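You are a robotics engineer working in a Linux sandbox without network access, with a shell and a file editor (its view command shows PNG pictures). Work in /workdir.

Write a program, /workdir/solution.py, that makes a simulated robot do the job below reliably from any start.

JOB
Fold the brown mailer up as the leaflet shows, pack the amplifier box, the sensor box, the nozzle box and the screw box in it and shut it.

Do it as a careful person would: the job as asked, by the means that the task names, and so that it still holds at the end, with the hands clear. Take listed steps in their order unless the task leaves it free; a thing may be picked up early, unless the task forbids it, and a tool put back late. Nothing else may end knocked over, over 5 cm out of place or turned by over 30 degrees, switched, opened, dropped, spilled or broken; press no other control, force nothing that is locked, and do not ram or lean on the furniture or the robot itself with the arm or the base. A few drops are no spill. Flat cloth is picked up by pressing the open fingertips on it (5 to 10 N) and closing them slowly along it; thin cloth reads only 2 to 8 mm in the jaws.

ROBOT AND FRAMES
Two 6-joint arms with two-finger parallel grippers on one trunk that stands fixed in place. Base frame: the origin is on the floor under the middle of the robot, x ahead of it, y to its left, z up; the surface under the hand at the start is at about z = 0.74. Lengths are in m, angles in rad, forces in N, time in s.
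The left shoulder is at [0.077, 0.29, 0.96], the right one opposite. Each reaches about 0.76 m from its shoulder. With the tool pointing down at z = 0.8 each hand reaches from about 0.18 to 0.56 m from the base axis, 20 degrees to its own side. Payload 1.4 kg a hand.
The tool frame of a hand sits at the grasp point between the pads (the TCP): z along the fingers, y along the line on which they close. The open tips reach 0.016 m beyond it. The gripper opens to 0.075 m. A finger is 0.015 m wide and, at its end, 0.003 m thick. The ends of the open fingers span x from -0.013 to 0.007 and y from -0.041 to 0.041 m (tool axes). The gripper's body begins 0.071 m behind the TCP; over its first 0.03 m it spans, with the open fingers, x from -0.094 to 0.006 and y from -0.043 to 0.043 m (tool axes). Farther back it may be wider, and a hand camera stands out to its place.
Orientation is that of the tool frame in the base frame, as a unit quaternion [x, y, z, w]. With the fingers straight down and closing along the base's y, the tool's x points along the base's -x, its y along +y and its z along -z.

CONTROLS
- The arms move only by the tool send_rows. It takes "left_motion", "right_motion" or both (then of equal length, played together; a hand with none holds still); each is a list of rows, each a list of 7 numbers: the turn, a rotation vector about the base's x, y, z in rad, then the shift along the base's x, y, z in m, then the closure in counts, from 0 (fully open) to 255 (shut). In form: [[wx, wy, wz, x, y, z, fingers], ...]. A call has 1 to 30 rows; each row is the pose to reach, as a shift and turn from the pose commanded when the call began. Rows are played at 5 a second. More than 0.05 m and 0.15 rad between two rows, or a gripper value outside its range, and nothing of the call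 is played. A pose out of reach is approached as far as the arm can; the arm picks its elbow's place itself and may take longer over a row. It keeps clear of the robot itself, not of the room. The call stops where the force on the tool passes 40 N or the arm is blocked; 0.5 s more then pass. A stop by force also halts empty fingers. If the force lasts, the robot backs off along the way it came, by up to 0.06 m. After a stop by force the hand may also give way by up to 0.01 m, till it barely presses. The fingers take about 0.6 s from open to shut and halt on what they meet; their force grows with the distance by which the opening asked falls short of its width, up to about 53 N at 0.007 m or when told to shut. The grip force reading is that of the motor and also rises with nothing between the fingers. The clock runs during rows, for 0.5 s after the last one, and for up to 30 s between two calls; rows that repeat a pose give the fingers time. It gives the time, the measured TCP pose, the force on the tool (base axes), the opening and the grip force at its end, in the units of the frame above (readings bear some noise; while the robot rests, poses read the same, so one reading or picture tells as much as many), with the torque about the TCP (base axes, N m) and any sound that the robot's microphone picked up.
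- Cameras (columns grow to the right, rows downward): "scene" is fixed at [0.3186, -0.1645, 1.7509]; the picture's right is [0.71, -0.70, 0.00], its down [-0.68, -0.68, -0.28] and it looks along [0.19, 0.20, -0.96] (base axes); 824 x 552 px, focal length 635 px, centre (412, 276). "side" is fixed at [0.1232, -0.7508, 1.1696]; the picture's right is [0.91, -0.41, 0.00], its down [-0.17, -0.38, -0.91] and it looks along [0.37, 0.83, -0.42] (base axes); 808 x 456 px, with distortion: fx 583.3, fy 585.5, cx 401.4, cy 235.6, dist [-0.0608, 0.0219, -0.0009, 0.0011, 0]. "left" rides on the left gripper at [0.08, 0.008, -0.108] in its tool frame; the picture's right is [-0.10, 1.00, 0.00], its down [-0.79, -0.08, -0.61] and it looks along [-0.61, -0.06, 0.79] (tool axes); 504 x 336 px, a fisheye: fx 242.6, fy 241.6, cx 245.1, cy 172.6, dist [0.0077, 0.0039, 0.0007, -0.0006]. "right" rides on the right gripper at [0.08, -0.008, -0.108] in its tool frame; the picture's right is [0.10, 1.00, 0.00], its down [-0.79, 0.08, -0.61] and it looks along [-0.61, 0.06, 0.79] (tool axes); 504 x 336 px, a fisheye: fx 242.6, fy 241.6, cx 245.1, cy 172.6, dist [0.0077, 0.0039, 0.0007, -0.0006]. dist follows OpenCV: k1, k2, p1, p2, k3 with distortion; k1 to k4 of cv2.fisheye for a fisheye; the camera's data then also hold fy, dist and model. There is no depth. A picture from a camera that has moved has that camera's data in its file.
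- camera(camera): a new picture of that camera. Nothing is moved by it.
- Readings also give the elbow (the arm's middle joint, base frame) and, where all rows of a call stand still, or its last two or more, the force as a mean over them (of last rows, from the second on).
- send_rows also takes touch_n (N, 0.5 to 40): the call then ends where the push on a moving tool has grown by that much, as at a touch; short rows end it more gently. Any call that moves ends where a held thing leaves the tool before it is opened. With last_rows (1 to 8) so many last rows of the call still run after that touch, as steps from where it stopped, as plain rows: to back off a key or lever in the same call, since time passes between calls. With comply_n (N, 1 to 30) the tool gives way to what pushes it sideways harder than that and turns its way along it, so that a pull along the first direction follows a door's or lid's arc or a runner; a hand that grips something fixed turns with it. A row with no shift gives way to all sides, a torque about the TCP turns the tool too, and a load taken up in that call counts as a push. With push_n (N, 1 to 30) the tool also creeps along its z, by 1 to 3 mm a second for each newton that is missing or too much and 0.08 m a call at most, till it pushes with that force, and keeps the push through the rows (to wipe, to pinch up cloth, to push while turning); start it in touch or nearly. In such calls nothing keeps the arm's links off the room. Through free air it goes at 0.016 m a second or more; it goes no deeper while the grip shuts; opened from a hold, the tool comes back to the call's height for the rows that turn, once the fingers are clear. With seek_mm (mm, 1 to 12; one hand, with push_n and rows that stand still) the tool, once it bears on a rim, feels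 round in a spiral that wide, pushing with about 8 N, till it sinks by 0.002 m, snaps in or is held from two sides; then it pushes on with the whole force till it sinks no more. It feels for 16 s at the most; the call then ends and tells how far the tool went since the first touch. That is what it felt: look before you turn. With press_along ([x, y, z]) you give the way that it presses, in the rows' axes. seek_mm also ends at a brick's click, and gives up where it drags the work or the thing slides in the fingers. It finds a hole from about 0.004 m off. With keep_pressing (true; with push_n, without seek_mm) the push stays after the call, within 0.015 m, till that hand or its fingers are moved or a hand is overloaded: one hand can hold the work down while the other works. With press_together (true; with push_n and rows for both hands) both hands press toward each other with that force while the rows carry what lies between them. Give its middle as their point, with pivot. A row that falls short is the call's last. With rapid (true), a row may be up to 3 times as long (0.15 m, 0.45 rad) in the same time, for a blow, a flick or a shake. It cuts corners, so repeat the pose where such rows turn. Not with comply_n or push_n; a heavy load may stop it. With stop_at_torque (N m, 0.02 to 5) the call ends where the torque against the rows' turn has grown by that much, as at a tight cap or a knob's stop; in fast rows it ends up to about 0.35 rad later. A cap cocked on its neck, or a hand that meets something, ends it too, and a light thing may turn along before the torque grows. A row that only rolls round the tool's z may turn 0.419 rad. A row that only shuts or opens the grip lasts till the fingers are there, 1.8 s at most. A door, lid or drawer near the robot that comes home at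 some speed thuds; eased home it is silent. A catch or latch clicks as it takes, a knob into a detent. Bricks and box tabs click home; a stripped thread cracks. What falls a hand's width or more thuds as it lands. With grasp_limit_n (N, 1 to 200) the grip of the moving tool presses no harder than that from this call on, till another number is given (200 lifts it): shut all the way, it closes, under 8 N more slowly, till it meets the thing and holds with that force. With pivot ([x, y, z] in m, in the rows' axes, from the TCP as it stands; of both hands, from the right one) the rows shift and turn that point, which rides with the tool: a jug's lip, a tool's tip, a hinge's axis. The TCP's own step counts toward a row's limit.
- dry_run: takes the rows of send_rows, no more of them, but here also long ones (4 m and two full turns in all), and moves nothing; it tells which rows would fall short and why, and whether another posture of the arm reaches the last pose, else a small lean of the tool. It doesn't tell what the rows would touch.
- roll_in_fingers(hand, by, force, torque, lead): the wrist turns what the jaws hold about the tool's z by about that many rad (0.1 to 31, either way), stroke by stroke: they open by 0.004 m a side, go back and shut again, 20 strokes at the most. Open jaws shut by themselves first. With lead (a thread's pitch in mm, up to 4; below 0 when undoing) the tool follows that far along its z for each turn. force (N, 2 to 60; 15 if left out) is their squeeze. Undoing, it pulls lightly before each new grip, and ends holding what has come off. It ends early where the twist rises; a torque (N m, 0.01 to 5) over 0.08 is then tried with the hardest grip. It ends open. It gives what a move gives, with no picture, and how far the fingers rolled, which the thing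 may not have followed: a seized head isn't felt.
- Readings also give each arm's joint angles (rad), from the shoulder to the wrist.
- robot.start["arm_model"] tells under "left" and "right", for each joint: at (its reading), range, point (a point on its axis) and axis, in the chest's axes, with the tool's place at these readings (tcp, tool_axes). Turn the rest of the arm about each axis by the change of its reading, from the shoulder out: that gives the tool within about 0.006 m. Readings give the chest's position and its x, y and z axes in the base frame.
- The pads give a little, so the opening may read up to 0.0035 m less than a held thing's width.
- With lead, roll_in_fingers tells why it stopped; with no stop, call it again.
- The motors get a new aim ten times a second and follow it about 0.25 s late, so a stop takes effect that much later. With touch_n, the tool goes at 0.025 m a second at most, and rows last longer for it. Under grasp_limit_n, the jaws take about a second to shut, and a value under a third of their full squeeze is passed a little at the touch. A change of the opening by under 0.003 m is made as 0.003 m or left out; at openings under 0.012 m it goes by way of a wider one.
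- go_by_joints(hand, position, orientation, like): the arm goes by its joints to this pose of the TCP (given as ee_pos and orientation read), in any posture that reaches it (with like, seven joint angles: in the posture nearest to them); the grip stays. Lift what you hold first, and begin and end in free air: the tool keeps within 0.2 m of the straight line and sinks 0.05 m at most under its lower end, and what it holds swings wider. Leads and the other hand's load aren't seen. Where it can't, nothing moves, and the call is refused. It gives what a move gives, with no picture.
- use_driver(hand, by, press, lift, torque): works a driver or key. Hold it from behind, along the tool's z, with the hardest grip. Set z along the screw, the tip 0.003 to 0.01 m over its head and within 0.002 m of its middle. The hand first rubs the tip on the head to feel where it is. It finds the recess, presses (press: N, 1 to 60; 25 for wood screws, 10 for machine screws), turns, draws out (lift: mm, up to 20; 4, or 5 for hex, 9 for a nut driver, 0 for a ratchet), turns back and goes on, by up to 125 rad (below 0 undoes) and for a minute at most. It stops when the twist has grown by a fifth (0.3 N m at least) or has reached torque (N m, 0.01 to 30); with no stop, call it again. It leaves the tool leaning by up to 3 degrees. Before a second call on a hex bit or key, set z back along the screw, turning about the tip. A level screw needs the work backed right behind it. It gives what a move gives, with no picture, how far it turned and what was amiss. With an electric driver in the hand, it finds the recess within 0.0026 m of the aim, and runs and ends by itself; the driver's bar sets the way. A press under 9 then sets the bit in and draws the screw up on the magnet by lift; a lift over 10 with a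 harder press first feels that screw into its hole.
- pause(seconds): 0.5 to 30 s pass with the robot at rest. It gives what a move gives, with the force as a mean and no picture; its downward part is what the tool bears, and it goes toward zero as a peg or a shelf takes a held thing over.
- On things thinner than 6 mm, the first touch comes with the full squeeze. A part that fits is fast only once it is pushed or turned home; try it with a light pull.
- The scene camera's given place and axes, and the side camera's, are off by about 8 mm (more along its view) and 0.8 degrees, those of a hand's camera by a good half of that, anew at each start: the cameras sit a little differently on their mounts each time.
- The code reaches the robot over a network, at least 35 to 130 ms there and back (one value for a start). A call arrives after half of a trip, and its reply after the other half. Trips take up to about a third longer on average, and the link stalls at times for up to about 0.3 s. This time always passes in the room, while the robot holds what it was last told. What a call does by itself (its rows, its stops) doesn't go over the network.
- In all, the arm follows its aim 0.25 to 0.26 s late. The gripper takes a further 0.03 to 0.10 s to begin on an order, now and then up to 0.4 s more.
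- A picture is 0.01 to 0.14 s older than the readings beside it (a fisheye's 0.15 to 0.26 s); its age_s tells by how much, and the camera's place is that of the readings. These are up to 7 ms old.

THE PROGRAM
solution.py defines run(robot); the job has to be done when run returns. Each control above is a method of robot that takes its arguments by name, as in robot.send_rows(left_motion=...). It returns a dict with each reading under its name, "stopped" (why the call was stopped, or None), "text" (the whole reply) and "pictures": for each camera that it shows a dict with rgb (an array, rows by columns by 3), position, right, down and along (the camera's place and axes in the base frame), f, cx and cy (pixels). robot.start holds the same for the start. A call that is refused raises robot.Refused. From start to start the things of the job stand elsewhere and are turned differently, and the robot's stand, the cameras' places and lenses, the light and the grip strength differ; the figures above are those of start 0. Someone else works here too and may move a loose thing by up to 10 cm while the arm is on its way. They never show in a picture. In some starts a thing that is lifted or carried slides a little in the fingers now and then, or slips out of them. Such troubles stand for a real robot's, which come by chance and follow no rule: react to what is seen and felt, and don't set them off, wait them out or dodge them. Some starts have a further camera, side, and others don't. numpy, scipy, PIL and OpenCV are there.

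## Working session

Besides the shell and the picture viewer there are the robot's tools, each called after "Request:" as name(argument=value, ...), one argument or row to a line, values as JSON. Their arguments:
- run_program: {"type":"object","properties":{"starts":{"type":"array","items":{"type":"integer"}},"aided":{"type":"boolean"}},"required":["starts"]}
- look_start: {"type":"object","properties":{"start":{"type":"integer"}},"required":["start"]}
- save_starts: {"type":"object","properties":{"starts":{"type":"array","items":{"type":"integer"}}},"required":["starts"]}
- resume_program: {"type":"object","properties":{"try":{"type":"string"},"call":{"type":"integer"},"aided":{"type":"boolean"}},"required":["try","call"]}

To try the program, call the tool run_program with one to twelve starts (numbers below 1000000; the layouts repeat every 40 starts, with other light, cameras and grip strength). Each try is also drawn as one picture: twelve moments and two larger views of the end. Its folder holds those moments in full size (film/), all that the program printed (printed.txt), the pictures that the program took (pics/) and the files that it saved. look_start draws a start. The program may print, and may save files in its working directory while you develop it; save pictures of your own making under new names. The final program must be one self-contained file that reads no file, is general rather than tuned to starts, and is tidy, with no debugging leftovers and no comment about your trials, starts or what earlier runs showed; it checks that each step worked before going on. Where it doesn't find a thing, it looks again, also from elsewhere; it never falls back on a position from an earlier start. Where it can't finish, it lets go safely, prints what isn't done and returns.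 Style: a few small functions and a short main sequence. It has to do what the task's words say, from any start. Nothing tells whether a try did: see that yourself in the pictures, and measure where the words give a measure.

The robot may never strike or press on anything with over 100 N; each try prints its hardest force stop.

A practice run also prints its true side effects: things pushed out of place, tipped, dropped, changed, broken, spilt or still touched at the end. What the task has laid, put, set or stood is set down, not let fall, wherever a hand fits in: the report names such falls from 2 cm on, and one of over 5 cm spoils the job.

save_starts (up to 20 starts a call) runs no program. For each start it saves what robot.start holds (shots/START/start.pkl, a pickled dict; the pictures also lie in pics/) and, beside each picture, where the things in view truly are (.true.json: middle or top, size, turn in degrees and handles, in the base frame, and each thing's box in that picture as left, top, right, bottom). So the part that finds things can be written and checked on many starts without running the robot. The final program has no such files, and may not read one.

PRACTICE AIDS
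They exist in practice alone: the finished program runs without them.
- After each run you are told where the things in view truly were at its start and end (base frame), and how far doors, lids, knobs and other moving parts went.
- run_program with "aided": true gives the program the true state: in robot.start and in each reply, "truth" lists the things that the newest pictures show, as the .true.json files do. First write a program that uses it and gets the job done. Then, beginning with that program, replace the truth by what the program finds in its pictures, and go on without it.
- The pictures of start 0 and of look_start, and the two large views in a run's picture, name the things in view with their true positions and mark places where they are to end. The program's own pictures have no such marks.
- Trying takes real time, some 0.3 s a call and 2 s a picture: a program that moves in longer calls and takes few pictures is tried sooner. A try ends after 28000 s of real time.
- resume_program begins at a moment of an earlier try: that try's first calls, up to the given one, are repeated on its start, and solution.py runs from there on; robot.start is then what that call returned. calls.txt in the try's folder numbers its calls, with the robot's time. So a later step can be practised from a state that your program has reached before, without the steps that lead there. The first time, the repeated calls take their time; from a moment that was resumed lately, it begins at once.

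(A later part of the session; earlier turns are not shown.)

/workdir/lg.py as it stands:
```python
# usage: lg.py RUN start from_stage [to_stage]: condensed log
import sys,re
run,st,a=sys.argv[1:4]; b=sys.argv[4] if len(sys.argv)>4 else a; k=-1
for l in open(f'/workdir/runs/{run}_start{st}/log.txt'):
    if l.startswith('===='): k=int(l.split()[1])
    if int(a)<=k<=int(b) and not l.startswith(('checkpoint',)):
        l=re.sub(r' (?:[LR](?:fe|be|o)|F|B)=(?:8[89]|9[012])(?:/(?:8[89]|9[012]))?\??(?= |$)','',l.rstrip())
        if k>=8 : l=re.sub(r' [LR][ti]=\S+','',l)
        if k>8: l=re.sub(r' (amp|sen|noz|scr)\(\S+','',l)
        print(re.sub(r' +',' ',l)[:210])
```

Request:
run_program(
  starts=[0,2,3,4,6,9,10,11],
  aided=true,
)

```text
start 0: the program ran to its end; ended at 400 s after 191 calls; force stops 1, the hardest at 40 N; side effects: none; picture: runs/091_start0/film.png
truly, at the start (base frame, m): brown mailer middle [0.438, 0.002, 0.741], turned -85.0 degrees; amplifier box middle [0.579, 0.292, 0.749], turned 9.0 degrees; brown mailer inside top [0.442, 0.002, 0.743], turned -85.0 degrees; sensor box middle [0.473, 0.335, 0.749], turned 78.0 degrees; nozzle box middle [0.476, -0.351, 0.749], turned 4.0 degrees; screw box middle [0.606, -0.188, 0.749], turned -160.0 degrees; brown mailer left front ear middle [0.346, 0.107, 0.741], turned to -0.0 degrees (shut 90.0, open 0.0); brown mailer left wall top middle [0.423, 0.156, 0.741], turned to 0.0 degrees (shut 90.0, open 0.0); brown mailer left outer wall middle [0.426, 0.124, 0.741], turned to -0.0 degrees (shut 90.0, open 0.0); brown mailer left inner wall middle [0.42, 0.187, 0.741], turned to 0.0 degrees (shut 90.0, open 0.0); brown mailer right front ear middle [0.367, -0.119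, 0.741], turned to -0.0 degrees (shut 90.0, open 0.0); brown mailer front wall middle [0.355, -0.006, 0.741], turned to 0.0 degrees (shut 90.0, open 0.0); brown mailer right outer wall middle [0.449, -0.12, 0.741], turned to -0.0 degrees (shut 90.0, open 0.0); brown mailer right wall top middle [0.452, -0.153, 0.741], turned to 0.0 degrees (shut 90.0, open 0.0); brown mailer right inner wall middle [0.455, -0.184, 0.741], turned to 0.0 degrees (shut 90.0, open 0.0); brown mailer left back ear middle [0.508, 0.122, 0.741], turned to 0.0 degrees (shut 90.0, open 0.0)
truly, at the end (base frame, m): brown mailer middle [0.436, -0.034, 0.741], turned 1.0 degrees; amplifier box middle [0.579, 0.28, 0.749], turned 16.0 degrees; brown mailer inside top [0.436, -0.03, 0.743], turned 1.0 degrees; sensor box middle [0.504, 0.363, 0.749], turned 89.0 degrees; nozzle box middle [0.503, -0.368, 0.749], turned 0.0 degrees; screw box middle [0.601, -0.347, 0.749], turned -141.0 degrees; spare lead plug middle [0.103, 0.816, 0.816], turned 0.0 degrees; spare lead coupler middle [0.228, 0.816, 0.807], turned 0.0 degrees; spare lead coupler middle [0.288, 0.798, 0.807], turned 0.0 degrees
truly, parts that move: brown mailer left front ear turns from 90 (shut) to 0 (open) degrees: -0 at the start, -0 to 0.3 on the way, 0.3 at the end; brown mailer left wall top turns from 90 (shut) to 0 (open) degrees: 0 at the start, 0 to 0 on the way, -0 at the end; brown mailer left outer wall turns from 90 (shut) to 0 (open) degrees: -0 at the start, -0 to 0.4 on the way, 0 at the end; brown mailer left inner wall turns from 90 (shut) to 0 (open) degrees: 0 at the start, 0 to 0 on the way, -0 at the end; brown mailer right front ear turns from 90 (shut) to 0 (open) degrees: -0 at the start, -0 to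 0.2 on the way, 0.2 at the end; brown mailer front wall turns from 90 (shut) to 0 (open) degrees: 0 at the start, 0 to 1.9 on the way, 1.1 at the end; brown mailer right outer wall turns from 90 (shut) to 0 (open) degrees: -0 at the start, -0 to 0.2 on the way, 0 at the end; brown mailer right wall top turns from 90 (shut) to 0 (open) degrees: 0 at the start, 0 to 0.5 on the way, 0.4 at the end
FAILED 3 Failed('the front wall is not up')
real 651

start 2: the program ran to its end; ended at 424 s after 170 calls; force stops 0; side effects: none; picture: runs/091_start2/film.png
truly, at the start (base frame, m): brown mailer middle [0.478, -0.105, 0.741], turned -112.0 degrees; amplifier box middle [0.376, 0.179, 0.749], turned -30.0 degrees; brown mailer inside top [0.482, -0.106, 0.743], turned -112.0 degrees; sensor box middle [0.502, 0.184, 0.749], turned -179.0 degrees; nozzle box middle [0.515, -0.444, 0.749], turned 46.0 degrees; screw box middle [0.642, -0.398, 0.749], turned -166.0 degrees; brown mailer right inner wall middle [0.407, -0.277, 0.741], turned to 0.0 degrees (shut 90.0, open 0.0); brown mailer right front ear middle [0.36, -0.179, 0.741], turned to -0.0 degrees (shut 90.0, open 0.0); brown mailer right wall top middle [0.419, -0.248, 0.741], turned to 0.0 degrees (shut 90.0, open 0.0); brown mailer left front ear middle [0.446, 0.031, 0.741], turned to -0.0 degrees (shut 90.0, open 0.0); brown mailer right outer wall middle [0.432, -0.218, 0.741], turned to -0.0 degrees (shut 90.0, open 0.0); brown mailer front wall middle [0.402, -0.073, 0.741], turned to 0.0 degrees (shut 90.0, open 0.0); brown mailer right back ear middle [0.51, -0.241, 0.741], turned to 0.0 degrees (shut 90.0, open 0.0); brown mailer left outer wall middle [0.525, 0.008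, 0.741], turned to -0.0 degrees (shut 90.0, open 0.0); brown mailer left wall top middle [0.538, 0.038, 0.741], turned to 0.0 degrees (shut 90.0, open 0.0); brown mailer left inner wall middle [0.55, 0.068, 0.741], turned to 0.0 degrees (shut 90.0, open 0.0)
truly, at the end (base frame, m): brown mailer middle [0.458, 0.1, 0.742], turned -161.0 degrees; amplifier box middle [0.636, 0.267, 0.749], turned 4.0 degrees; brown mailer inside top [0.46, 0.097, 0.743], turned -161.0 degrees; sensor box middle [0.668, 0.218, 0.749], turned -66.0 degrees; nozzle box middle [0.515, -0.444, 0.749], turned 46.0 degrees; screw box middle [0.64, -0.378, 0.749], turned -86.0 degrees; spare lead coupler middle [0.288, 0.698, 0.807], turned 0.0 degrees; blue t-shirt middle [0.528, -0.752, 0.73], its own corners (two of the hem, then the upper outer ends) [[0.605, -0.568, 0.722], [0.677, -0.643, 0.722], [0.504, -0.752, 0.733], [0.558, -0.768, 0.729]], the middle of its top edge [0.734, -0.865, 0.732], 29% lying open
truly, parts that move: brown mailer right inner wall turns from 90 (shut) to 0 (open) degrees: 0 at the start, 0 to 0 on the way, -0 at the end; brown mailer right front ear turns from 90 (shut) to 0 (open) degrees: -0 at the start, -0 to 0.3 on the way, 0.3 at the end; brown mailer right wall top turns from 90 (shut) to 0 (open) degrees: 0 at the start, 0 to 0 on the way, -0 at the end; brown mailer left front ear turns from 90 (shut) to 0 (open) degrees: -0 at the start, -0 to 0.4 on the way, -0 at the end; brown mailer right outer wall turns from 90 (shut) to 0 (open) degrees: -0 at the start, -0 to 0.1 on the way, 0.1 at the end; brown mailer front wall turns from 90 (shut) to 0 (open) degrees: 0 at the start, 0 to 0.3 on the way, 0.2 at the end; brown mailer right back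 ear turns from 90 (shut) to 0 (open) degrees: 0 at the start, 0 to 0.5 on the way, 0.5 at the end; brown mailer left outer wall turns from 90 (shut) to 0 (open) degrees: -0 at the start, -0.1 to 0.2 on the way, -0 at the end
FAILED 1 Failed('the blank could not be turned')
real 565

start 3: the program ran to its end; ended at 926 s after 344 calls; force stops 0; side effects: none; picture: runs/091_start3/film.png
truly, at the start (base frame, m): brown mailer middle [0.37, 0.06, 0.741], turned -101.0 degrees; amplifier box middle [0.54, 0.353, 0.749], turned 74.0 degrees; brown mailer inside top [0.374, 0.06, 0.743], turned -101.0 degrees; sensor box middle [0.427, 0.378, 0.749], turned -149.0 degrees; nozzle box middle [0.456, -0.18, 0.749], turned 13.0 degrees; screw box middle [0.587, -0.23, 0.749], turned -46.0 degrees; brown mailer right inner wall middle [0.333, -0.122, 0.741], turned to 0.0 degrees (shut 90.0, open 0.0); brown mailer right wall top middle [0.339, -0.091, 0.741], turned to 0.0 degrees (shut 90.0, open 0.0); brown mailer right outer wall middle [0.346, -0.06, 0.741], turned to -0.0 degrees (shut 90.0, open 0.0); brown mailer right front ear middle [0.268, -0.035, 0.741], turned to -0.0 degrees (shut 90.0, open 0.0); brown mailer right back ear middle [0.428, -0.067, 0.741], turned to 0.0 degrees (shut 90.0, open 0.0); brown mailer front wall middle [0.289, 0.077, 0.741], turned to 0.0 degrees (shut 90.0, open 0.0); brown mailer right lid wing middle [0.511, -0.073, 0.741], turned to 0.0 degrees (shut 90.0, open 0.0); brown mailer back wall middle [0.452, 0.044, 0.741], turned to -0.0 degrees (shut 90.0, open 0.0); brown mailer lid middle [0.531, 0.028, 0.741], turned to -0.0 degrees (shut 90.0, open 0.0); spare lead coupler middle [0.238, 0.898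, 0.807], turned 0.0 degrees
truly, at the end (base frame, m): brown mailer middle [0.405, -0.004, 0.741], turned -89.0 degrees; amplifier box middle [0.406, 0.054, 0.752], turned -2.0 degrees; brown mailer inside top [0.409, -0.004, 0.743], turned -89.0 degrees; sensor box middle [0.432, 0.001, 0.752], turned -91.0 degrees; nozzle box middle [0.409, -0.055, 0.752], turned 5.0 degrees; screw box middle [0.387, -0.01, 0.752], turned -89.0 degrees; blue t-shirt middle [0.478, -0.552, 0.73], its own corners (two of the hem, then the upper outer ends) [[0.555, -0.368, 0.722], [0.627, -0.443, 0.722], [0.454, -0.552, 0.733], [0.508, -0.568, 0.729]], the middle of its top edge [0.684, -0.665, 0.732], 29% lying open
truly, parts that move: brown mailer right inner wall turns from 90 (shut) to 0 (open) degrees: 0 at the start, 0 to 106.6 on the way, 93.9 at the end; brown mailer right wall top turns from 90 (shut) to 0 (open) degrees: 0 at the start, 0 to 98.1 on the way, 85.4 at the end; brown mailer right outer wall turns from 90 (shut) to 0 (open) degrees: -0 at the start, -0 to 90.3 on the way, 89.5 at the end; brown mailer right front ear turns from 90 (shut) to 0 (open) degrees: -0 at the start, -34.4 to 152.2 on the way, 89.5 at the end; brown mailer right back ear turns from 90 (shut) to 0 (open) degrees: 0 at the start, -76.8 to 144.1 on the way, 89.5 at the end; brown mailer front wall turns from 90 (shut) to 0 (open) degrees: 0 at the start, 0 to 150.1 on the way, 90.7 at the end; brown mailer right lid wing turns from 90 (shut) to 0 (open) degrees: 0 at the start, 0 to 172 on the way, 90.6 at the end; brown mailer back wall turns from 90 (shut) to 0 (open) degrees: -0 at the start, -0 to 161.9 on the way, 90.5 at the end
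END [344] SEE q0.98 [408.5  -5.4] 2.0 err [ 3.5 -1.4] 1.0 F=90/91? B=88/90? lid=-16/-21? Lfe=90/90? Rfe=90/90? Lbe=90/90? Rbe=90/90? Lw=90/90? Rw=92/91? Lo=90/90? Ro=90/90? Lt=90/88? Rt=90/85? Li=90/91? Ri=90/94? amp(2,58,12,-3,t0) sen(27,5,12,88,t0) noz(3,-51,12,4,t0) scr(-18,-6,12,-90,t0)
real 1439

start 4: the program ran to its end; ended at 641 s after 245 calls; force stops 3, the hardest at 42 N; side effects: none; picture: runs/091_start4/film.png
truly, at the start (base frame, m): brown mailer middle [0.409, 0.091, 0.741], turned -74.0 degrees; amplifier box middle [0.44, 0.39, 0.749], turned -56.0 degrees; brown mailer inside top [0.413, 0.092, 0.743], turned -74.0 degrees; sensor box middle [0.287, 0.252, 0.749], turned -76.0 degrees; nozzle box middle [0.383, -0.324, 0.749], turned -42.0 degrees; screw box middle [0.398, -0.254, 0.749], turned 8.0 degrees; brown mailer left outer wall middle [0.376, 0.209, 0.741], turned to -0.0 degrees (shut 90.0, open 0.0); brown mailer left wall top middle [0.367, 0.24, 0.741], turned to 0.0 degrees (shut 90.0, open 0.0); brown mailer left inner wall middle [0.359, 0.271, 0.741], turned to 0.0 degrees (shut 90.0, open 0.0); brown mailer right front ear middle [0.362, -0.041, 0.741], turned to -0.0 degrees (shut 90.0, open 0.0); brown mailer left front ear middle [0.3, 0.178, 0.741], turned to -0.0 degrees (shut 90.0, open 0.0); brown mailer left back ear middle [0.457, 0.223, 0.741], turned to 0.0 degrees (shut 90.0, open 0.0); brown mailer right wall top middle [0.451, -0.058, 0.741], turned to 0.0 degrees (shut 90.0, open 0.0); brown mailer right inner wall middle [0.46, -0.089, 0.741], turned to 0.0 degrees (shut 90.0, open 0.0); brown mailer right outer wall middle [0.443, -0.027, 0.741], turned to -0.0 degrees (shut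 90.0, open 0.0); brown mailer front wall middle [0.33, 0.069, 0.741], turned to 0.0 degrees (shut 90.0, open 0.0)
truly, at the end (base frame, m): brown mailer middle [0.399, -0.006, 0.741], turned -90.0 degrees; amplifier box middle [0.44, 0.39, 0.749], turned -56.0 degrees; brown mailer inside top [0.403, -0.006, 0.743], turned -90.0 degrees; sensor box middle [0.305, 0.373, 0.749], turned 40.0 degrees; nozzle box middle [0.626, -0.319, 0.749], turned 0.0 degrees; screw box middle [0.603, -0.244, 0.749], turned -90.0 degrees; spare lead coupler middle [0.238, 0.848, 0.807], turned 0.0 degrees; spare lead coupler middle [0.178, 0.866, 0.807], turned 0.0 degrees; spare lead plug middle [0.013, 0.848, 0.816], turned 0.0 degrees; spare lead plug middle [0.053, 0.866, 0.816], turned 0.0 degrees; blue t-shirt middle [0.478, -0.602, 0.73], its own corners (two of the hem, then the upper outer ends) [[0.555, -0.418, 0.722], [0.627, -0.493, 0.722], [0.454, -0.602, 0.733], [0.508, -0.618, 0.729]], the middle of its top edge [0.684, -0.715, 0.732], 29% lying open
truly, parts that move: brown mailer left outer wall turns from 90 (shut) to 0 (open) degrees: -0 at the start, -0 to 0.5 on the way, 0.1 at the end; brown mailer left wall top turns from 90 (shut) to 0 (open) degrees: 0 at the start, -0.1 to 0 on the way, -0.1 at the end; brown mailer left inner wall turns from 90 (shut) to 0 (open) degrees: 0 at the start, 0 to 0 on the way, -0 at the end; brown mailer right front ear turns from 90 (shut) to 0 (open) degrees: -0 at the start, -77.9 to 154.4 on the way, 92.3 at the end; brown mailer left front ear turns from 90 (shut) to 0 (open) degrees: -0 at the start, -77.9 to 153.8 on the way, 91.8 at the end; brown mailer left back ear turns from 90 (shut) to 0 (open) degrees: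 0 at the start, -78.8 to 148.8 on the way, 88.6 at the end; brown mailer right wall top turns from 90 (shut) to 0 (open) degrees: 0 at the start, 0 to 80.4 on the way, 44.3 at the end; brown mailer right inner wall turns from 90 (shut) to 0 (open) degrees: 0 at the start, 0 to 21.6 on the way, 7.8 at the end
FAILED 6 Failed('the right wall has not clicked in')
real 985

start 6: the program ran to its end; ended at 991 s after 364 calls; force stops 0; side effects: none; picture: runs/091_start6/film.png
truly, at the start (base frame, m): brown mailer middle [0.489, 0.006, 0.741], turned 99.0 degrees; amplifier box middle [0.408, 0.4, 0.749], turned 81.0 degrees; brown mailer inside top [0.485, 0.005, 0.743], turned 99.0 degrees; sensor box middle [0.568, 0.329, 0.749], turned -23.0 degrees; nozzle box middle [0.413, -0.201, 0.749], turned -34.0 degrees; screw box middle [0.649, -0.242, 0.749], turned 148.0 degrees; blue t-shirt middle [0.528, -0.552, 0.73], its own corners (two of the hem, then the upper outer ends) [[0.605, -0.368, 0.722], [0.677, -0.443, 0.722], [0.504, -0.552, 0.733], [0.558, -0.568, 0.729]], the middle of its top edge [0.734, -0.665, 0.732], 29% lying open; brown mailer left lid wing middle [0.342, -0.122, 0.741], turned to 0.0 degrees (shut 90.0, open 0.0); brown mailer left back ear middle [0.426, -0.119, 0.741], turned to 0.0 degrees (shut 90.0, open 0.0); brown mailer left inner wall middle [0.518, -0.179, 0.741], turned to 0.0 degrees (shut 90.0, open 0.0); brown mailer left wall top middle [0.513, -0.147, 0.741], turned to 0.0 degrees (shut 90.0, open 0.0); brown mailer right inner wall middle [0.46, 0.19, 0.741], turned to 0.0 degrees (shut 90.0, open 0.0)
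truly, at the end (base frame, m): brown mailer middle [0.425, -0.011, 0.741], turned -89.0 degrees; amplifier box middle [0.43, 0.043, 0.752], turned -3.0 degrees; brown mailer inside top [0.429, -0.011, 0.743], turned -89.0 degrees; sensor box middle [0.455, -0.01, 0.752], turned -91.0 degrees; nozzle box middle [0.432, -0.063, 0.752], turned 4.0 degrees; screw box middle [0.406, -0.018, 0.752], turned 91.0 degrees; spare lead plug middle [0.063, 0.898, 0.816], turned 0.0 degrees; spare lead coupler middle [0.288, 0.898, 0.807], turned 0.0 degrees; blue t-shirt middle [0.528, -0.552, 0.73], its own corners (two of the hem, then the upper outer ends) [[0.605, -0.368, 0.722], [0.677, -0.443, 0.722], [0.504, -0.552, 0.733], [0.558, -0.568, 0.729]], the middle of its top edge [0.734, -0.665, 0.732], 29% lying open
truly, parts that move: brown mailer left lid wing turns from 90 (shut) to 0 (open) degrees: 0 at the start, 0 to 172 on the way, 90.6 at the end; brown mailer left back ear turns from 90 (shut) to 0 (open) degrees: 0 at the start, -78.5 to 146.3 on the way, 89.5 at the end; brown mailer left inner wall turns from 90 (shut) to 0 (open) degrees: 0 at the start, 0 to 108.1 on the way, 92.4 at the end; brown mailer left wall top turns from 90 (shut) to 0 (open) degrees: 0 at the start, -0.1 to 98 on the way, 86.9 at the end; brown mailer right inner wall turns from 90 (shut) to 0 (open) degrees: 0 at the start, 0 to 110.6 on the way, 91.9 at the end; brown mailer right wall top turns from 90 (shut) to 0 (open) degrees: 0 at the start, 0 to 98.2 on the way, 87.4 at the end; brown mailer right outer wall turns from 90 (shut) to 0 (open) degrees: -0 at the start, -0 to 90.3 on the way, 89.5 at the end; brown mailer right back ear turns from 90 (shut) to 0 (open) degrees: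 0 at the start, -78.5 to 143.5 on the way, 89.5 at the end
END [364] SEE q0.98 [426.8 -10.9] 0.4 err [1.8 0.1] -0.6 F=90/91? B=88/90? lid=-20/-25? Lfe=90/90? Rfe=90/90? Lbe=90/90? Rbe=90/90? Lw=91/91? Rw=90/90? Lo=90/90? Ro=90/90? Lt=90/87? Rt=90/87? Li=90/92? Ri=90/92? amp(6,54,12,-4,t0) sen(30,0,12,88,t0) noz(6,-52,12,3,t0) scr(-19,-7,12,-90,t0)
real 1539

start 9: the program ran to its end; ended at 355 s after 175 calls; force stops 2, the hardest at 40 N; side effects: none; picture: runs/091_start9/film.png
truly, at the start (base frame, m): brown mailer middle [0.452, 0.032, 0.741], turned -122.0 degrees; amplifier box middle [0.361, 0.265, 0.749], turned 174.0 degrees; brown mailer inside top [0.456, 0.03, 0.743], turned -122.0 degrees; sensor box middle [0.575, 0.402, 0.749], turned 61.0 degrees; nozzle box middle [0.421, -0.225, 0.749], turned 111.0 degrees; screw box middle [0.538, -0.285, 0.749], turned 148.0 degrees; brown mailer front wall middle [0.382, 0.075, 0.741], turned to 0.0 degrees (shut 90.0, open 0.0); brown mailer left front ear middle [0.442, 0.171, 0.741], turned to -0.0 degrees (shut 90.0, open 0.0); brown mailer right front ear middle [0.323, -0.022, 0.741], turned to -0.0 degrees (shut 90.0, open 0.0); brown mailer left outer wall middle [0.516, 0.136, 0.741], turned to -0.0 degrees (shut 90.0, open 0.0); brown mailer right outer wall middle [0.388, -0.072, 0.741], turned to -0.0 degrees (shut 90.0, open 0.0); brown mailer left wall top middle [0.533, 0.164, 0.741], turned to 0.0 degrees (shut 90.0, open 0.0); brown mailer right wall top middle [0.371, -0.1, 0.741], turned to 0.0 degrees (shut 90.0, open 0.0); brown mailer left inner wall middle [0.55, 0.191, 0.741], turned to 0.0 degrees (shut 90.0, open 0.0); brown mailer back wall middle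 [0.523, -0.012, 0.741], turned to -0.0 degrees (shut 90.0, open 0.0); brown mailer right inner wall middle [0.354, -0.127, 0.741], turned to 0.0 degrees (shut 90.0, open 0.0)
truly, at the end (base frame, m): brown mailer middle [0.445, -0.02, 0.741], turned 180.0 degrees; amplifier box middle [0.364, 0.393, 0.749], turned 180.0 degrees; brown mailer inside top [0.445, -0.024, 0.743], turned 180.0 degrees; sensor box middle [0.575, 0.402, 0.749], turned 61.0 degrees; nozzle box middle [0.639, -0.241, 0.749], turned 0.0 degrees; screw box middle [0.535, -0.251, 0.749], turned 143.0 degrees; spare lead plug middle [0.063, 0.848, 0.816], turned 0.0 degrees; spare lead plug middle [0.103, 0.866, 0.816], turned 0.0 degrees; spare lead coupler middle [0.288, 0.848, 0.807], turned 0.0 degrees; spare lead coupler middle [0.228, 0.866, 0.807], turned 0.0 degrees
truly, parts that move: brown mailer front wall turns from 90 (shut) to 0 (open) degrees: 0 at the start, 0 to 70.1 on the way, 51.9 at the end; brown mailer left front ear turns from 90 (shut) to 0 (open) degrees: -0 at the start, -0 to 0.2 on the way, 0.2 at the end; brown mailer right front ear turns from 90 (shut) to 0 (open) degrees: -0 at the start, -0 to 0.1 on the way, 0.1 at the end; brown mailer left outer wall turns from 90 (shut) to 0 (open) degrees: -0 at the start, -0 to 0.2 on the way, 0 at the end; brown mailer right outer wall turns from 90 (shut) to 0 (open) degrees: -0 at the start, -0 to 0.1 on the way, 0.1 at the end; brown mailer left wall top turns from 90 (shut) to 0 (open) degrees: 0 at the start, 0 to 0 on the way, -0 at the end; brown mailer right wall top turns from 90 (shut) to 0 (open) degrees: 0 at the start, 0 to 0 on the way, -0 at the end; brown mailer left inner wall turns from 90 (shut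) to 0 (open) degrees: 0 at the start, 0 to 0 on the way, -0 at the end
FAILED 3 Failed('the front wall is not up')
real 567

start 10: the program ran to its end; ended at 348 s after 162 calls; force stops 0; side effects: none; picture: runs/091_start10/film.png
truly, at the start (base frame, m): brown mailer middle [0.361, -0.035, 0.741], turned -114.0 degrees; amplifier box middle [0.331, 0.206, 0.749], turned -61.0 degrees; brown mailer inside top [0.365, -0.037, 0.743], turned -114.0 degrees; sensor box middle [0.438, 0.25, 0.749], turned 129.0 degrees; nozzle box middle [0.336, -0.388, 0.749], turned 138.0 degrees; screw box middle [0.666, -0.314, 0.749], turned -19.0 degrees; brown mailer left front ear middle [0.333, 0.102, 0.741], turned to -0.0 degrees (shut 90.0, open 0.0); brown mailer front wall middle [0.286, -0.001, 0.741], turned to 0.0 degrees (shut 90.0, open 0.0); brown mailer left outer wall middle [0.411, 0.076, 0.741], turned to -0.0 degrees (shut 90.0, open 0.0); brown mailer left wall top middle [0.425, 0.106, 0.741], turned to 0.0 degrees (shut 90.0, open 0.0); brown mailer left inner wall middle [0.438, 0.135, 0.741], turned to 0.0 degrees (shut 90.0, open 0.0); brown mailer right inner wall middle [0.285, -0.205, 0.741], turned to 0.0 degrees (shut 90.0, open 0.0); brown mailer right back ear middle [0.389, -0.172, 0.741], turned to 0.0 degrees (shut 90.0, open 0.0); brown mailer right wall top middle [0.298, -0.176, 0.741], turned to 0.0 degrees (shut 90.0, open 0.0); brown mailer left back ear middle [0.482, 0.035, 0.741], turned to 0.0 degrees (shut 90.0, open 0.0); brown mailer right outer wall middle [0.311, -0.147, 0.741], turned to -0.0 degrees (shut 90.0, open 0.0)
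truly, at the end (base frame, m): brown mailer middle [0.361, -0.035, 0.741], turned -114.0 degrees; amplifier box middle [0.606, 0.361, 0.749], turned 0.0 degrees; brown mailer inside top [0.365, -0.037, 0.743], turned -114.0 degrees; sensor box middle [0.487, 0.363, 0.749], turned 90.0 degrees; nozzle box middle [0.336, -0.388, 0.749], turned 138.0 degrees; screw box middle [0.666, -0.314, 0.749], turned -19.0 degrees; spare lead coupler middle [0.238, 0.798, 0.807], turned 0.0 degrees; spare lead plug middle [0.013, 0.798, 0.816], turned 0.0 degrees; brown mailer right inner wall middle [0.285, -0.205, 0.741], turned to 0.0 degrees (shut 90.0, open 0.0); blue t-shirt middle [0.478, -0.652, 0.73], its own corners (two of the hem, then the upper outer ends) [[0.555, -0.468, 0.722], [0.627, -0.543, 0.722], [0.454, -0.652, 0.733], [0.508, -0.668, 0.729]], the middle of its top edge [0.684, -0.765, 0.732], 29% lying open; brown mailer right wall top middle [0.298, -0.176, 0.741], turned to 0.0 degrees (shut 90.0, open 0.0)
truly, parts that move: brown mailer left front ear turns from 90 (shut) to 0 (open) degrees: -0 at the start, -0 to -0 on the way, -0 at the end; brown mailer front wall turns from 90 (shut) to 0 (open) degrees: 0 at the start, 0 to 0 on the way, 0 at the end; brown mailer left outer wall turns from 90 (shut) to 0 (open) degrees: -0 at the start, -0 to -0 on the way, -0 at the end; brown mailer left wall top turns from 90 (shut) to 0 (open) degrees: 0 at the start, 0 to 0 on the way, 0 at the end; brown mailer left inner wall turns from 90 (shut) to 0 (open) degrees: 0 at the start, 0 to 0 on the way, 0 at the end; brown mailer right inner wall turns from 90 (shut) to 0 (open) degrees: 0 at the start, 0 to 0 on the way, 0 at the end; brown mailer right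 back ear turns from 90 (shut) to 0 (open) degrees: 0 at the start, 0 to 0 on the way, 0 at the end; brown mailer right wall top turns from 90 (shut) to 0 (open) degrees: 0 at the start, 0 to 0 on the way, 0 at the end
FAILED 0 Failed('the boxes could not be set aside')
real 518

start 11: the program ran to its end; ended at 664 s after 258 calls; force stops 2, the hardest at 40 N; side effects: none; picture: runs/091_start11/film.png
truly, at the start (base frame, m): brown mailer middle [0.445, -0.083, 0.741], turned -81.0 degrees; amplifier box middle [0.566, 0.187, 0.749], turned -25.0 degrees; brown mailer inside top [0.449, -0.083, 0.743], turned -81.0 degrees; sensor box middle [0.358, 0.18, 0.749], turned 18.0 degrees; nozzle box middle [0.602, -0.252, 0.749], turned -125.0 degrees; screw box middle [0.509, -0.401, 0.749], turned -96.0 degrees; brown mailer right front ear middle [0.383, -0.209, 0.741], turned to -0.0 degrees (shut 90.0, open 0.0); brown mailer left front ear middle [0.346, 0.015, 0.741], turned to -0.0 degrees (shut 90.0, open 0.0); brown mailer left inner wall middle [0.414, 0.101, 0.741], turned to 0.0 degrees (shut 90.0, open 0.0); brown mailer left wall top middle [0.419, 0.069, 0.741], turned to 0.0 degrees (shut 90.0, open 0.0); brown mailer left outer wall middle [0.425, 0.037, 0.741], turned to -0.0 degrees (shut 90.0, open 0.0); brown mailer front wall middle [0.363, -0.097, 0.741], turned to 0.0 degrees (shut 90.0, open 0.0); brown mailer right outer wall middle [0.465, -0.204, 0.741], turned to -0.0 degrees (shut 90.0, open 0.0); brown mailer right wall top middle [0.47, -0.236, 0.741], turned to 0.0 degrees (shut 90.0, open 0.0); brown mailer right inner wall middle [0.476, -0.267, 0.741], turned to 0.0 degrees (shut 90.0, open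 0.0); brown mailer left back ear middle [0.507, 0.042, 0.741], turned to 0.0 degrees (shut 90.0, open 0.0)
truly, at the end (base frame, m): brown mailer middle [0.403, 0.004, 0.741], turned -93.0 degrees; amplifier box middle [0.597, 0.243, 0.749], turned 0.0 degrees; brown mailer inside top [0.407, 0.004, 0.743], turned -93.0 degrees; sensor box middle [0.528, 0.217, 0.749], turned 105.0 degrees; nozzle box middle [0.634, -0.291, 0.749], turned 180.0 degrees; screw box middle [0.509, -0.401, 0.749], turned -96.0 degrees; spare lead plug middle [0.063, 0.698, 0.816], turned 0.0 degrees; spare lead plug middle [0.103, 0.716, 0.816], turned 0.0 degrees; spare lead coupler middle [0.228, 0.716, 0.807], turned 0.0 degrees; spare lead coupler middle [0.288, 0.698, 0.807], turned 0.0 degrees
truly, parts that move: brown mailer right front ear turns from 90 (shut) to 0 (open) degrees: -0 at the start, -75.2 to 151 on the way, 90.1 at the end; brown mailer left front ear turns from 90 (shut) to 0 (open) degrees: -0 at the start, -75.2 to 154.3 on the way, 92.1 at the end; brown mailer left inner wall turns from 90 (shut) to 0 (open) degrees: 0 at the start, -0.1 to 0 on the way, -0.1 at the end; brown mailer left wall top turns from 90 (shut) to 0 (open) degrees: 0 at the start, 0 to 0.8 on the way, 0.1 at the end; brown mailer left outer wall turns from 90 (shut) to 0 (open) degrees: -0 at the start, -0 to 0.4 on the way, 0.4 at the end; brown mailer front wall turns from 90 (shut) to 0 (open) degrees: 0 at the start, 0 to 161.7 on the way, 92.5 at the end; brown mailer right outer wall turns from 90 (shut) to 0 (open) degrees: -0 at the start, -0 to 88.8 on the way, 47 at the end; brown mailer right wall top turns from 90 (shut) to 0 (open) degrees: 0 at the start, 0 to 79.4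 on the way, 44.7 at the end
FAILED 6 Failed('the right wall has not clicked in')
real 1035
```

```bash
cd /workdir; grep -h '^cal\|^table' runs/091_start*/log.txt | cut -c1-110; python3 lg.py 091 0 2 3; python3 lg.py 091 9 2 3; python3 lg.py 091 3 3
```

```text
cal left 14 / 14 rms [1.  1.2 1. ] max 2.1 [-0.1  0.7 -0.1 -3.6 -0.7  3.9]
cal right 14 / 14 rms [0.7 1.1 0.4] max 2.0 [0.3 1.  0.1 2.1 1.4 0.9]
table [ 304.5 -429.3] offsets [array([-0.1,  0.7, -0.1, -3.6, -0.7,  3.9]), array([0.3, 1. , 0.1, 2.1, 1.4, 0.
cal left 13 / 13 rms [0.8 1.4 0.6] max 2.9 [-0.4  1.1 -0.4 -1.  -1.6 -2. ]
cal right 13 / 13 rms [0.8 1.  1.1] max 2.5 [-0.6  0.8  0.2  2.9 -1.7  4.6]
table [ 249.5 -428. ] offsets [array([-0.4,  1.1, -0.4, -1. , -1.6, -2. ]), array([-0.6,  0.8,  0.2,  2.9, -1.
cal left 14 / 14 rms [0.8 1.1 0.6] max 2.4 [-0.5  0.3 -0.1 -1.4 -1.   4.3]
cal right 13 / 13 rms [0.8 0.7 0.7] max 1.7 [ 0.3  0.9 -0.4  4.1  0.6  2.3]
table [ 299.1 -527.5] offsets [array([-0.5,  0.3, -0.1, -1.4, -1. ,  4.3]), array([ 0.3,  0.9, -0.4,  4.1,  0.
cal left 12 / 12 rms [0.8 1.  0.8] max 1.9 [-0.3  0.7  0.4 -2.6 -0.9  2.4]
cal right 12 / 12 rms [0.7 1.2 0.7] max 3.2 [ 1.1  0.4  0.  -0.2  2.6  0.1]
table [ 298.1 -530.3] offsets [array([-0.3,  0.7,  0.4, -2.6, -0.9,  2.4]), array([ 1.1,  0.4,  0. , -0.2,  2.
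cal left 13 / 13 rms [0.7 0.9 0.4] max 1.9 [-1.1  0.6 -0.2  2.9 -2.9  3.3]
cal right 12 / 12 rms [0.8 0.9 0.4] max 2.2 [ 0.4  0.4 -0.3  3.   0.6 -0.5]
table [ 247.5 -326.3] offsets [array([-1.1,  0.6, -0.2,  2.9, -2.9,  3.3]), array([ 0.4,  0.4, -0.3,  3. ,  0.
cal left 12 / 12 rms [0.9 0.9 0.7] max 1.7 [-0.5  0.6 -0.5 -2.2 -1.7  0.9]
cal right 12 / 12 rms [0.9 0.8 0.5] max 1.9 [-0.3  0.8 -0.5 -1.7 -0.7  1.9]
table [ 250.  -378.4] offsets [array([-0.5,  0.6, -0.5, -2.2, -1.7,  0.9]), array([-0.3,  0.8, -0.5, -1.7, -0.
cal left 14 / 14 rms [0.8 1.  0.6] max 2.0 [ 0.4  0.   0.2  0.9  1.8 -0.4]
cal right 14 / 14 rms [1.  1.2 0.8] max 2.1 [ 0.7  0.3 -0.6  0.8  1.8  2.5]
table [ 303.2 -323.7] offsets [array([ 0.4,  0. ,  0.2,  0.9,  1.8, -0.4]), array([ 0.7,  0.3, -0.6,  0.8,  1.
cal left 14 / 14 rms [1.2 1.2 0.8] max 3.1 [-0.1  0.2 -0.3  3.5  0.1  0.9]
cal right 14 / 14 rms [0.9 1.  0.5] max 2.0 [ 0.5  0.8  0.1 -0.1  1.6  1.3]
table [ 303.5 -378.5] offsets [array([-0.1,  0.2, -0.3,  3.5,  0.1,  0.9]), array([ 0.5,  0.8,  0.1, -0.1,  1.
==== 2 raise_back t 251 real 417
[150] lifted: lid=10 flap=1 | ([0.445, -0.055, 0.741], 90.0, 0)
 right tip [-13.6 0.2 -2.3] goal [-13.6 -0.9 4. ] F [-5.4 1.3 14. ] w 0.0 g 41.2 rot 0.8
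[154] swung: F=2 B=73 lid=16 flap=-17 | ([0.444, -0.049, 0.743], 90.0, 2)
 left tip [ 72.3 13.4 161.6] goal [ 66. -1.9 182.4] F [ 2. -2.6 -2.5] w 2.0 g 52.8 rot 5.3
 right tip [-15. -0.1 -0.8] goal [-19.6 -1.9 4. ] F [-3.1 -0.8 13.5] w 0.0 g 40.7 rot 0.8
[156] let go: F=1 B=31 lid=16? flap=-2 | ([0.442, -0.047, 0.741], 92.0, 0)
 right tip [-14.4 -0.1 -2.1] goal [-21.7 -3.2 4. ] F [-1. 0.1 13.6] w 0.0 g 40.8 rot 1.1
[159] 138: F=1 Lbe=-19 Rbe=-19 B=144 lid=-1 flap=-2 Rw=1 | ([0.442, -0.048, 0.741], 91.0, 0)
 left tip [ 6.8 -3. 33.2] goal [ 7.2 -4.1 36.1] F [ 7. 5.3 14.9] w 0.0 g 40.8 rot 0.8
 right tip [-14.3 -0.5 -2.3] goal [-20.6 -3.6 4. ] F [-1.5 -0.8 13.4] w 0.0 g 40.1 rot 1.0
[162] lid back: F=1 Lbe=-30 Rbe=-30 B=149 lid=-51 flap=-4 Rw=1 | ([0.442, -0.048, 0.741], 91.0, 0)
 left tip [ 4.4 -2.6 29.2] goal [ 7.2 -4.1 36.1] F [ 5.1 1. 16. ] w 0.0 g 40.8 rot 0.8
 right tip [-12.5 -2.3 128.6] goal [-11.5 -3.7 134.6] F [-2.1 -1.9 -4.6] w 0.0 g 40.9 rot 0.7
[166] flat: F=1 Lbe=-79 Rbe=-79 B=163 lid=-26 flap=-4 Rw=1 | ([0.442, -0.048, 0.741], 91.0, 0)
 left tip [ 3.2 -0.2 22.3] goal [ 2.3 -4. 30. ] F [ 2.2 -4.1 23.9] w 0.0 g 40.9 rot 1.2
[170] SEE q0.97 [438.4 -49.3] 91.3 err [ 0.4 -2.3] 0.3 B=95/96? lid=-23/-26? Lfe=14/0? Lbe=-45/-45? Rbe=-44/-45?
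==== 3 raise_front t 336 real 546
[173] lifted: F=1 Lbe=-45 Rbe=-45 B=84 lid=-25 flap=-4 Rw=1 | ([0.436, -0.027, 0.791], 91.0, 17)
 STOP 174 send_rows stopped in row 6 (right hand): the force on the tool passed its limit at 40
[176] propped: F=1 Lbe=-45? Rbe=-45? B=96 lid=-24 flap=-3 Rw=1 | ([0.437, -0.036, 0.741], 91.0, 0)
[179] held: F=1 Lbe=-45 Rbe=-45 B=93 lid=-24 flap=-3? Rw=1? | ([0.437, -0.036, 0.741], 91.0, 0)
 left tip [16.7 11.7 1.7] goal [12.7 8.9 4. ] F [ 2.1 2.8 21.8] w 0.0 g 39.9 rot 0.9
[181] 130: F=1 Lbe=-45 Rbe=-45 B=93 lid=-24 flap=-3? Rw=1? | ([0.437, -0.036, 0.741], 91.0, 0)
 left tip [16.5 11.7 1.7] goal [12.7 8.9 4. ] F [-0.8 0.6 20.8] w 0.0 g 40.8 rot 0.9
 right tip [-28.7 -18.2 -0.1] goal [-16.4 -31.2 32.8] F [-4. 7.7 10.7] w 0.0 g 0.0 rot 5.4
[185] flat: F=1 Lbe=-45? Rbe=-45 lid=-24 flap=-3 Rw=1? | ([0.436, -0.034, 0.741], 91.0, 0)
 right tip [-28.6 -18.5 -2.6] goal [-10.2 -32.1 30.5] F [-4.3 -0.4 19.7] w 0.0 g 0.0 rot 6.2
[191] SEE q0.97 [436.9 -37.3] 91.3 err [ 0.9 -3.3] 0.3 lid=-20/-24? Lfe=15/0? Rfe=24/0? Lbe=-51/-45? Rbe=-24/-45?
Traceback (most recent call last):
 File "solution.py", line 1777, in run
 m=STEPS[k](H,eye,m)
 File "solution.py", line 1565, in raise_front
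 raise Failed("the front wall is not up")
<run_path>.Failed: the front wall is not up

==== 2 raise_back t 205 real 364
[134] lifted: lid=9 flap=1 | ([0.444, 0.055, 0.741], -88.0, 0)
 left tip [-8.5 -0.7 -2.7] goal [-9.1 1.9 4. ] F [-4.1 2.8 13. ] w 0.0 g 41.9 rot 0.6
[138] swung: F=1 B=71 lid=18 flap=-16 | ([0.444, 0.051, 0.742], -88.0, 1)
 left tip [-8.9 -0.2 -1.9] goal [-13.1 2. 4. ] F [-1.9 0.7 12.6] w 0.0 g 42.2 rot 0.7
 right tip [ 74.5 0. 178.8] goal [ 72.4 1.3 182.4] F [ 9.4 -15.1 -7.3] w 2.0 g 55.2 rot 1.6
[140] let go: F=1 B=29 lid=18? flap=-2 | ([0.444, 0.051, 0.741], -88.0, 0)
 left tip [-8.7 -0.3 -2.8] goal [-13.1 2. 4. ] F [-3.3 -1.1 14.2] w 0.0 g 42.3 rot 0.8
[143] 138: F=1 B=141 Lbe=-12 Rbe=-12 lid=2 flap=-2 | ([0.444, 0.051, 0.741], -88.0, 0)
 left tip [-8.8 -0.2 -2.8] goal [-13.1 2. 4. ] F [-1. 0.3 13.4] w 0.0 g 42.3 rot 0.7
 right tip [18.8 -6.8 27.4] goal [14.7 1.8 36.1] F [ 8.5 -5.9 14.6] w 0.0 g 40.8 rot 2.1
[146] lid back: F=1 B=144 Lbe=-19 Rbe=-19 lid=-50 flap=-4 | ([0.444, 0.052, 0.741], -88.0, 0)
 left tip [ -1.9 1. 132. ] goal [ -3. 1.9 134.6] F [-3.1 -0.9 -3.2] w 0.0 g 42.2 rot 0.4
 right tip [17.7 -7. 25.5] goal [15.7 1.8 36.1] F [ 4.5 -2. 15.7] w 0.0 g 40.7 rot 1.8
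[150] flat: F=1 B=162 Lbe=-78 Rbe=-78 lid=-26 flap=-4 | ([0.444, 0.052, 0.741], -88.0, 0)
 right tip [15.6 -8. 19.9] goal [10.7 1.8 30. ] F [ 6.8 -4. 23.9] w 0.0 g 41.1 rot 2.5
[154] SEE q0.94 [446.5 54.2] -87.3 err [1.5 0.2] -0.3 B=95/95? lid=-23/-26? Lbe=-44/-45? Rbe=-46/-45?
==== 3 raise_front t 290 real 488
[157] lifted: F=1 B=84 Lbe=-45 Rbe=-45 lid=-24 flap=-3 | ([0.447, 0.041, 0.797], -88.0, 16)
[160] propped: F=1 B=94 Lbe=-45? Rbe=-45? lid=-23 flap=-3 | ([0.448, 0.036, 0.745], -88.0, 4)
[163] held: F=8 B=94 Lbe=-45 Rbe=-45 lid=-23 flap=-3? | ([0.448, 0.034, 0.741], -88.0, 0)
 right tip [ 7.4 -14.5 -0.2] goal [ 5.8 -10.5 4. ] F [-1.9 2.3 20.3] w 0.0 g 39.5 rot 0.3
[165] 130: F=70 B=94 Lbe=-45? Rbe=-45 lid=-23 flap=-3? | ([0.448, 0.034, 0.741], -88.0, 0)
 left tip [-53.1 19.3 -2.7] goal [-23.9 29.2 32.8] F [-9.8 -7.7 11.3] w 0.0 g 42.1 rot 8.1
 right tip [ 7.7 -14.4 -0.1] goal [ 5.8 -10.5 4. ] F [-1.3 2.2 19.8] w 0.0 g 39.2 rot 0.4
 STOP 167 send_rows stopped in row 4 (left hand): the force on the tool passed its limit at 40
[169] flat: F=52 Lbe=-45 Rbe=-45? lid=-23 flap=-3 | ([0.444, -0.016, 0.741], -89.0, 0)
[175] SEE q0.92 [446. -21.9] -90.4 err [ 1. -1.9] -0.4 F=0/52? lid=-22/-23? Lbe=-42/-45? Rbe=-43/-45?
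Traceback (most recent call last):
 File "solution.py", line 1777, in run
 m=STEPS[k](H,eye,m)
 File "solution.py", line 1565, in raise_front
 raise Failed("the front wall is not up")
<run_path>.Failed: the front wall is not up

==== 3 raise_front t 295 real 462
[153] lifted: Rbe=-44 F=1 B=83 lid=-23 Lbe=-44 flap=-1 | ([0.423, 0.06, 0.797], -87.0, 15)
[156] propped: Rbe=-44? F=1 B=94 lid=-21 Lbe=-44? | ([0.424, 0.054, 0.746], -88.0, 5)
[159] held: Rbe=-44 F=10 B=93 lid=-21 Lbe=-44 | ([0.424, 0.052, 0.741], -88.0, 0)
 right tip [ 11.4 -13.4 -1.2] goal [10.4 -9.6 4. ] F [-0.7 0.2 19.6] w 0.0 g 36.0 rot 0.8
[161] 130: Rfe=-7 Rbe=-44 F=139 B=93 lid=-21 Lfe=-7 Lbe=-44? | ([0.424, 0.052, 0.741], -88.0, 0)
 left tip [-27.8 23.8 18.6] goal [-20.1 29.5 32.8] F [-6.3 -1. 11.7] w 0.0 g 40.4 rot 2.1
 right tip [ 11.5 -13.1 -1.2] goal [10.4 -9.6 4. ] F [-1.9 1.2 18.6] w 0.0 g 36.5 rot 0.6
[165] flat: Rfe=-34 Rbe=-44? F=150 B=93 lid=-21 Lfe=-34 Lbe=-44 | ([0.422, 0.044, 0.741], -90.0, 0)
 left tip [-27.5 23.1 15.3] goal [-20.9 31.3 30.5] F [-4.6 -2.6 20.1] w 0.0 g 40.8 rot 2.1
[169] SEE q0.97 [422.5 27.8] -89.3 err [ 1.5 -2.2] 0.7 F=97/90? B=95/92? lid=-24/-21? Lfe=-18/-17? Rfe=-18/-17? Lbe=-42/-44? Rbe=-45/-44?
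```

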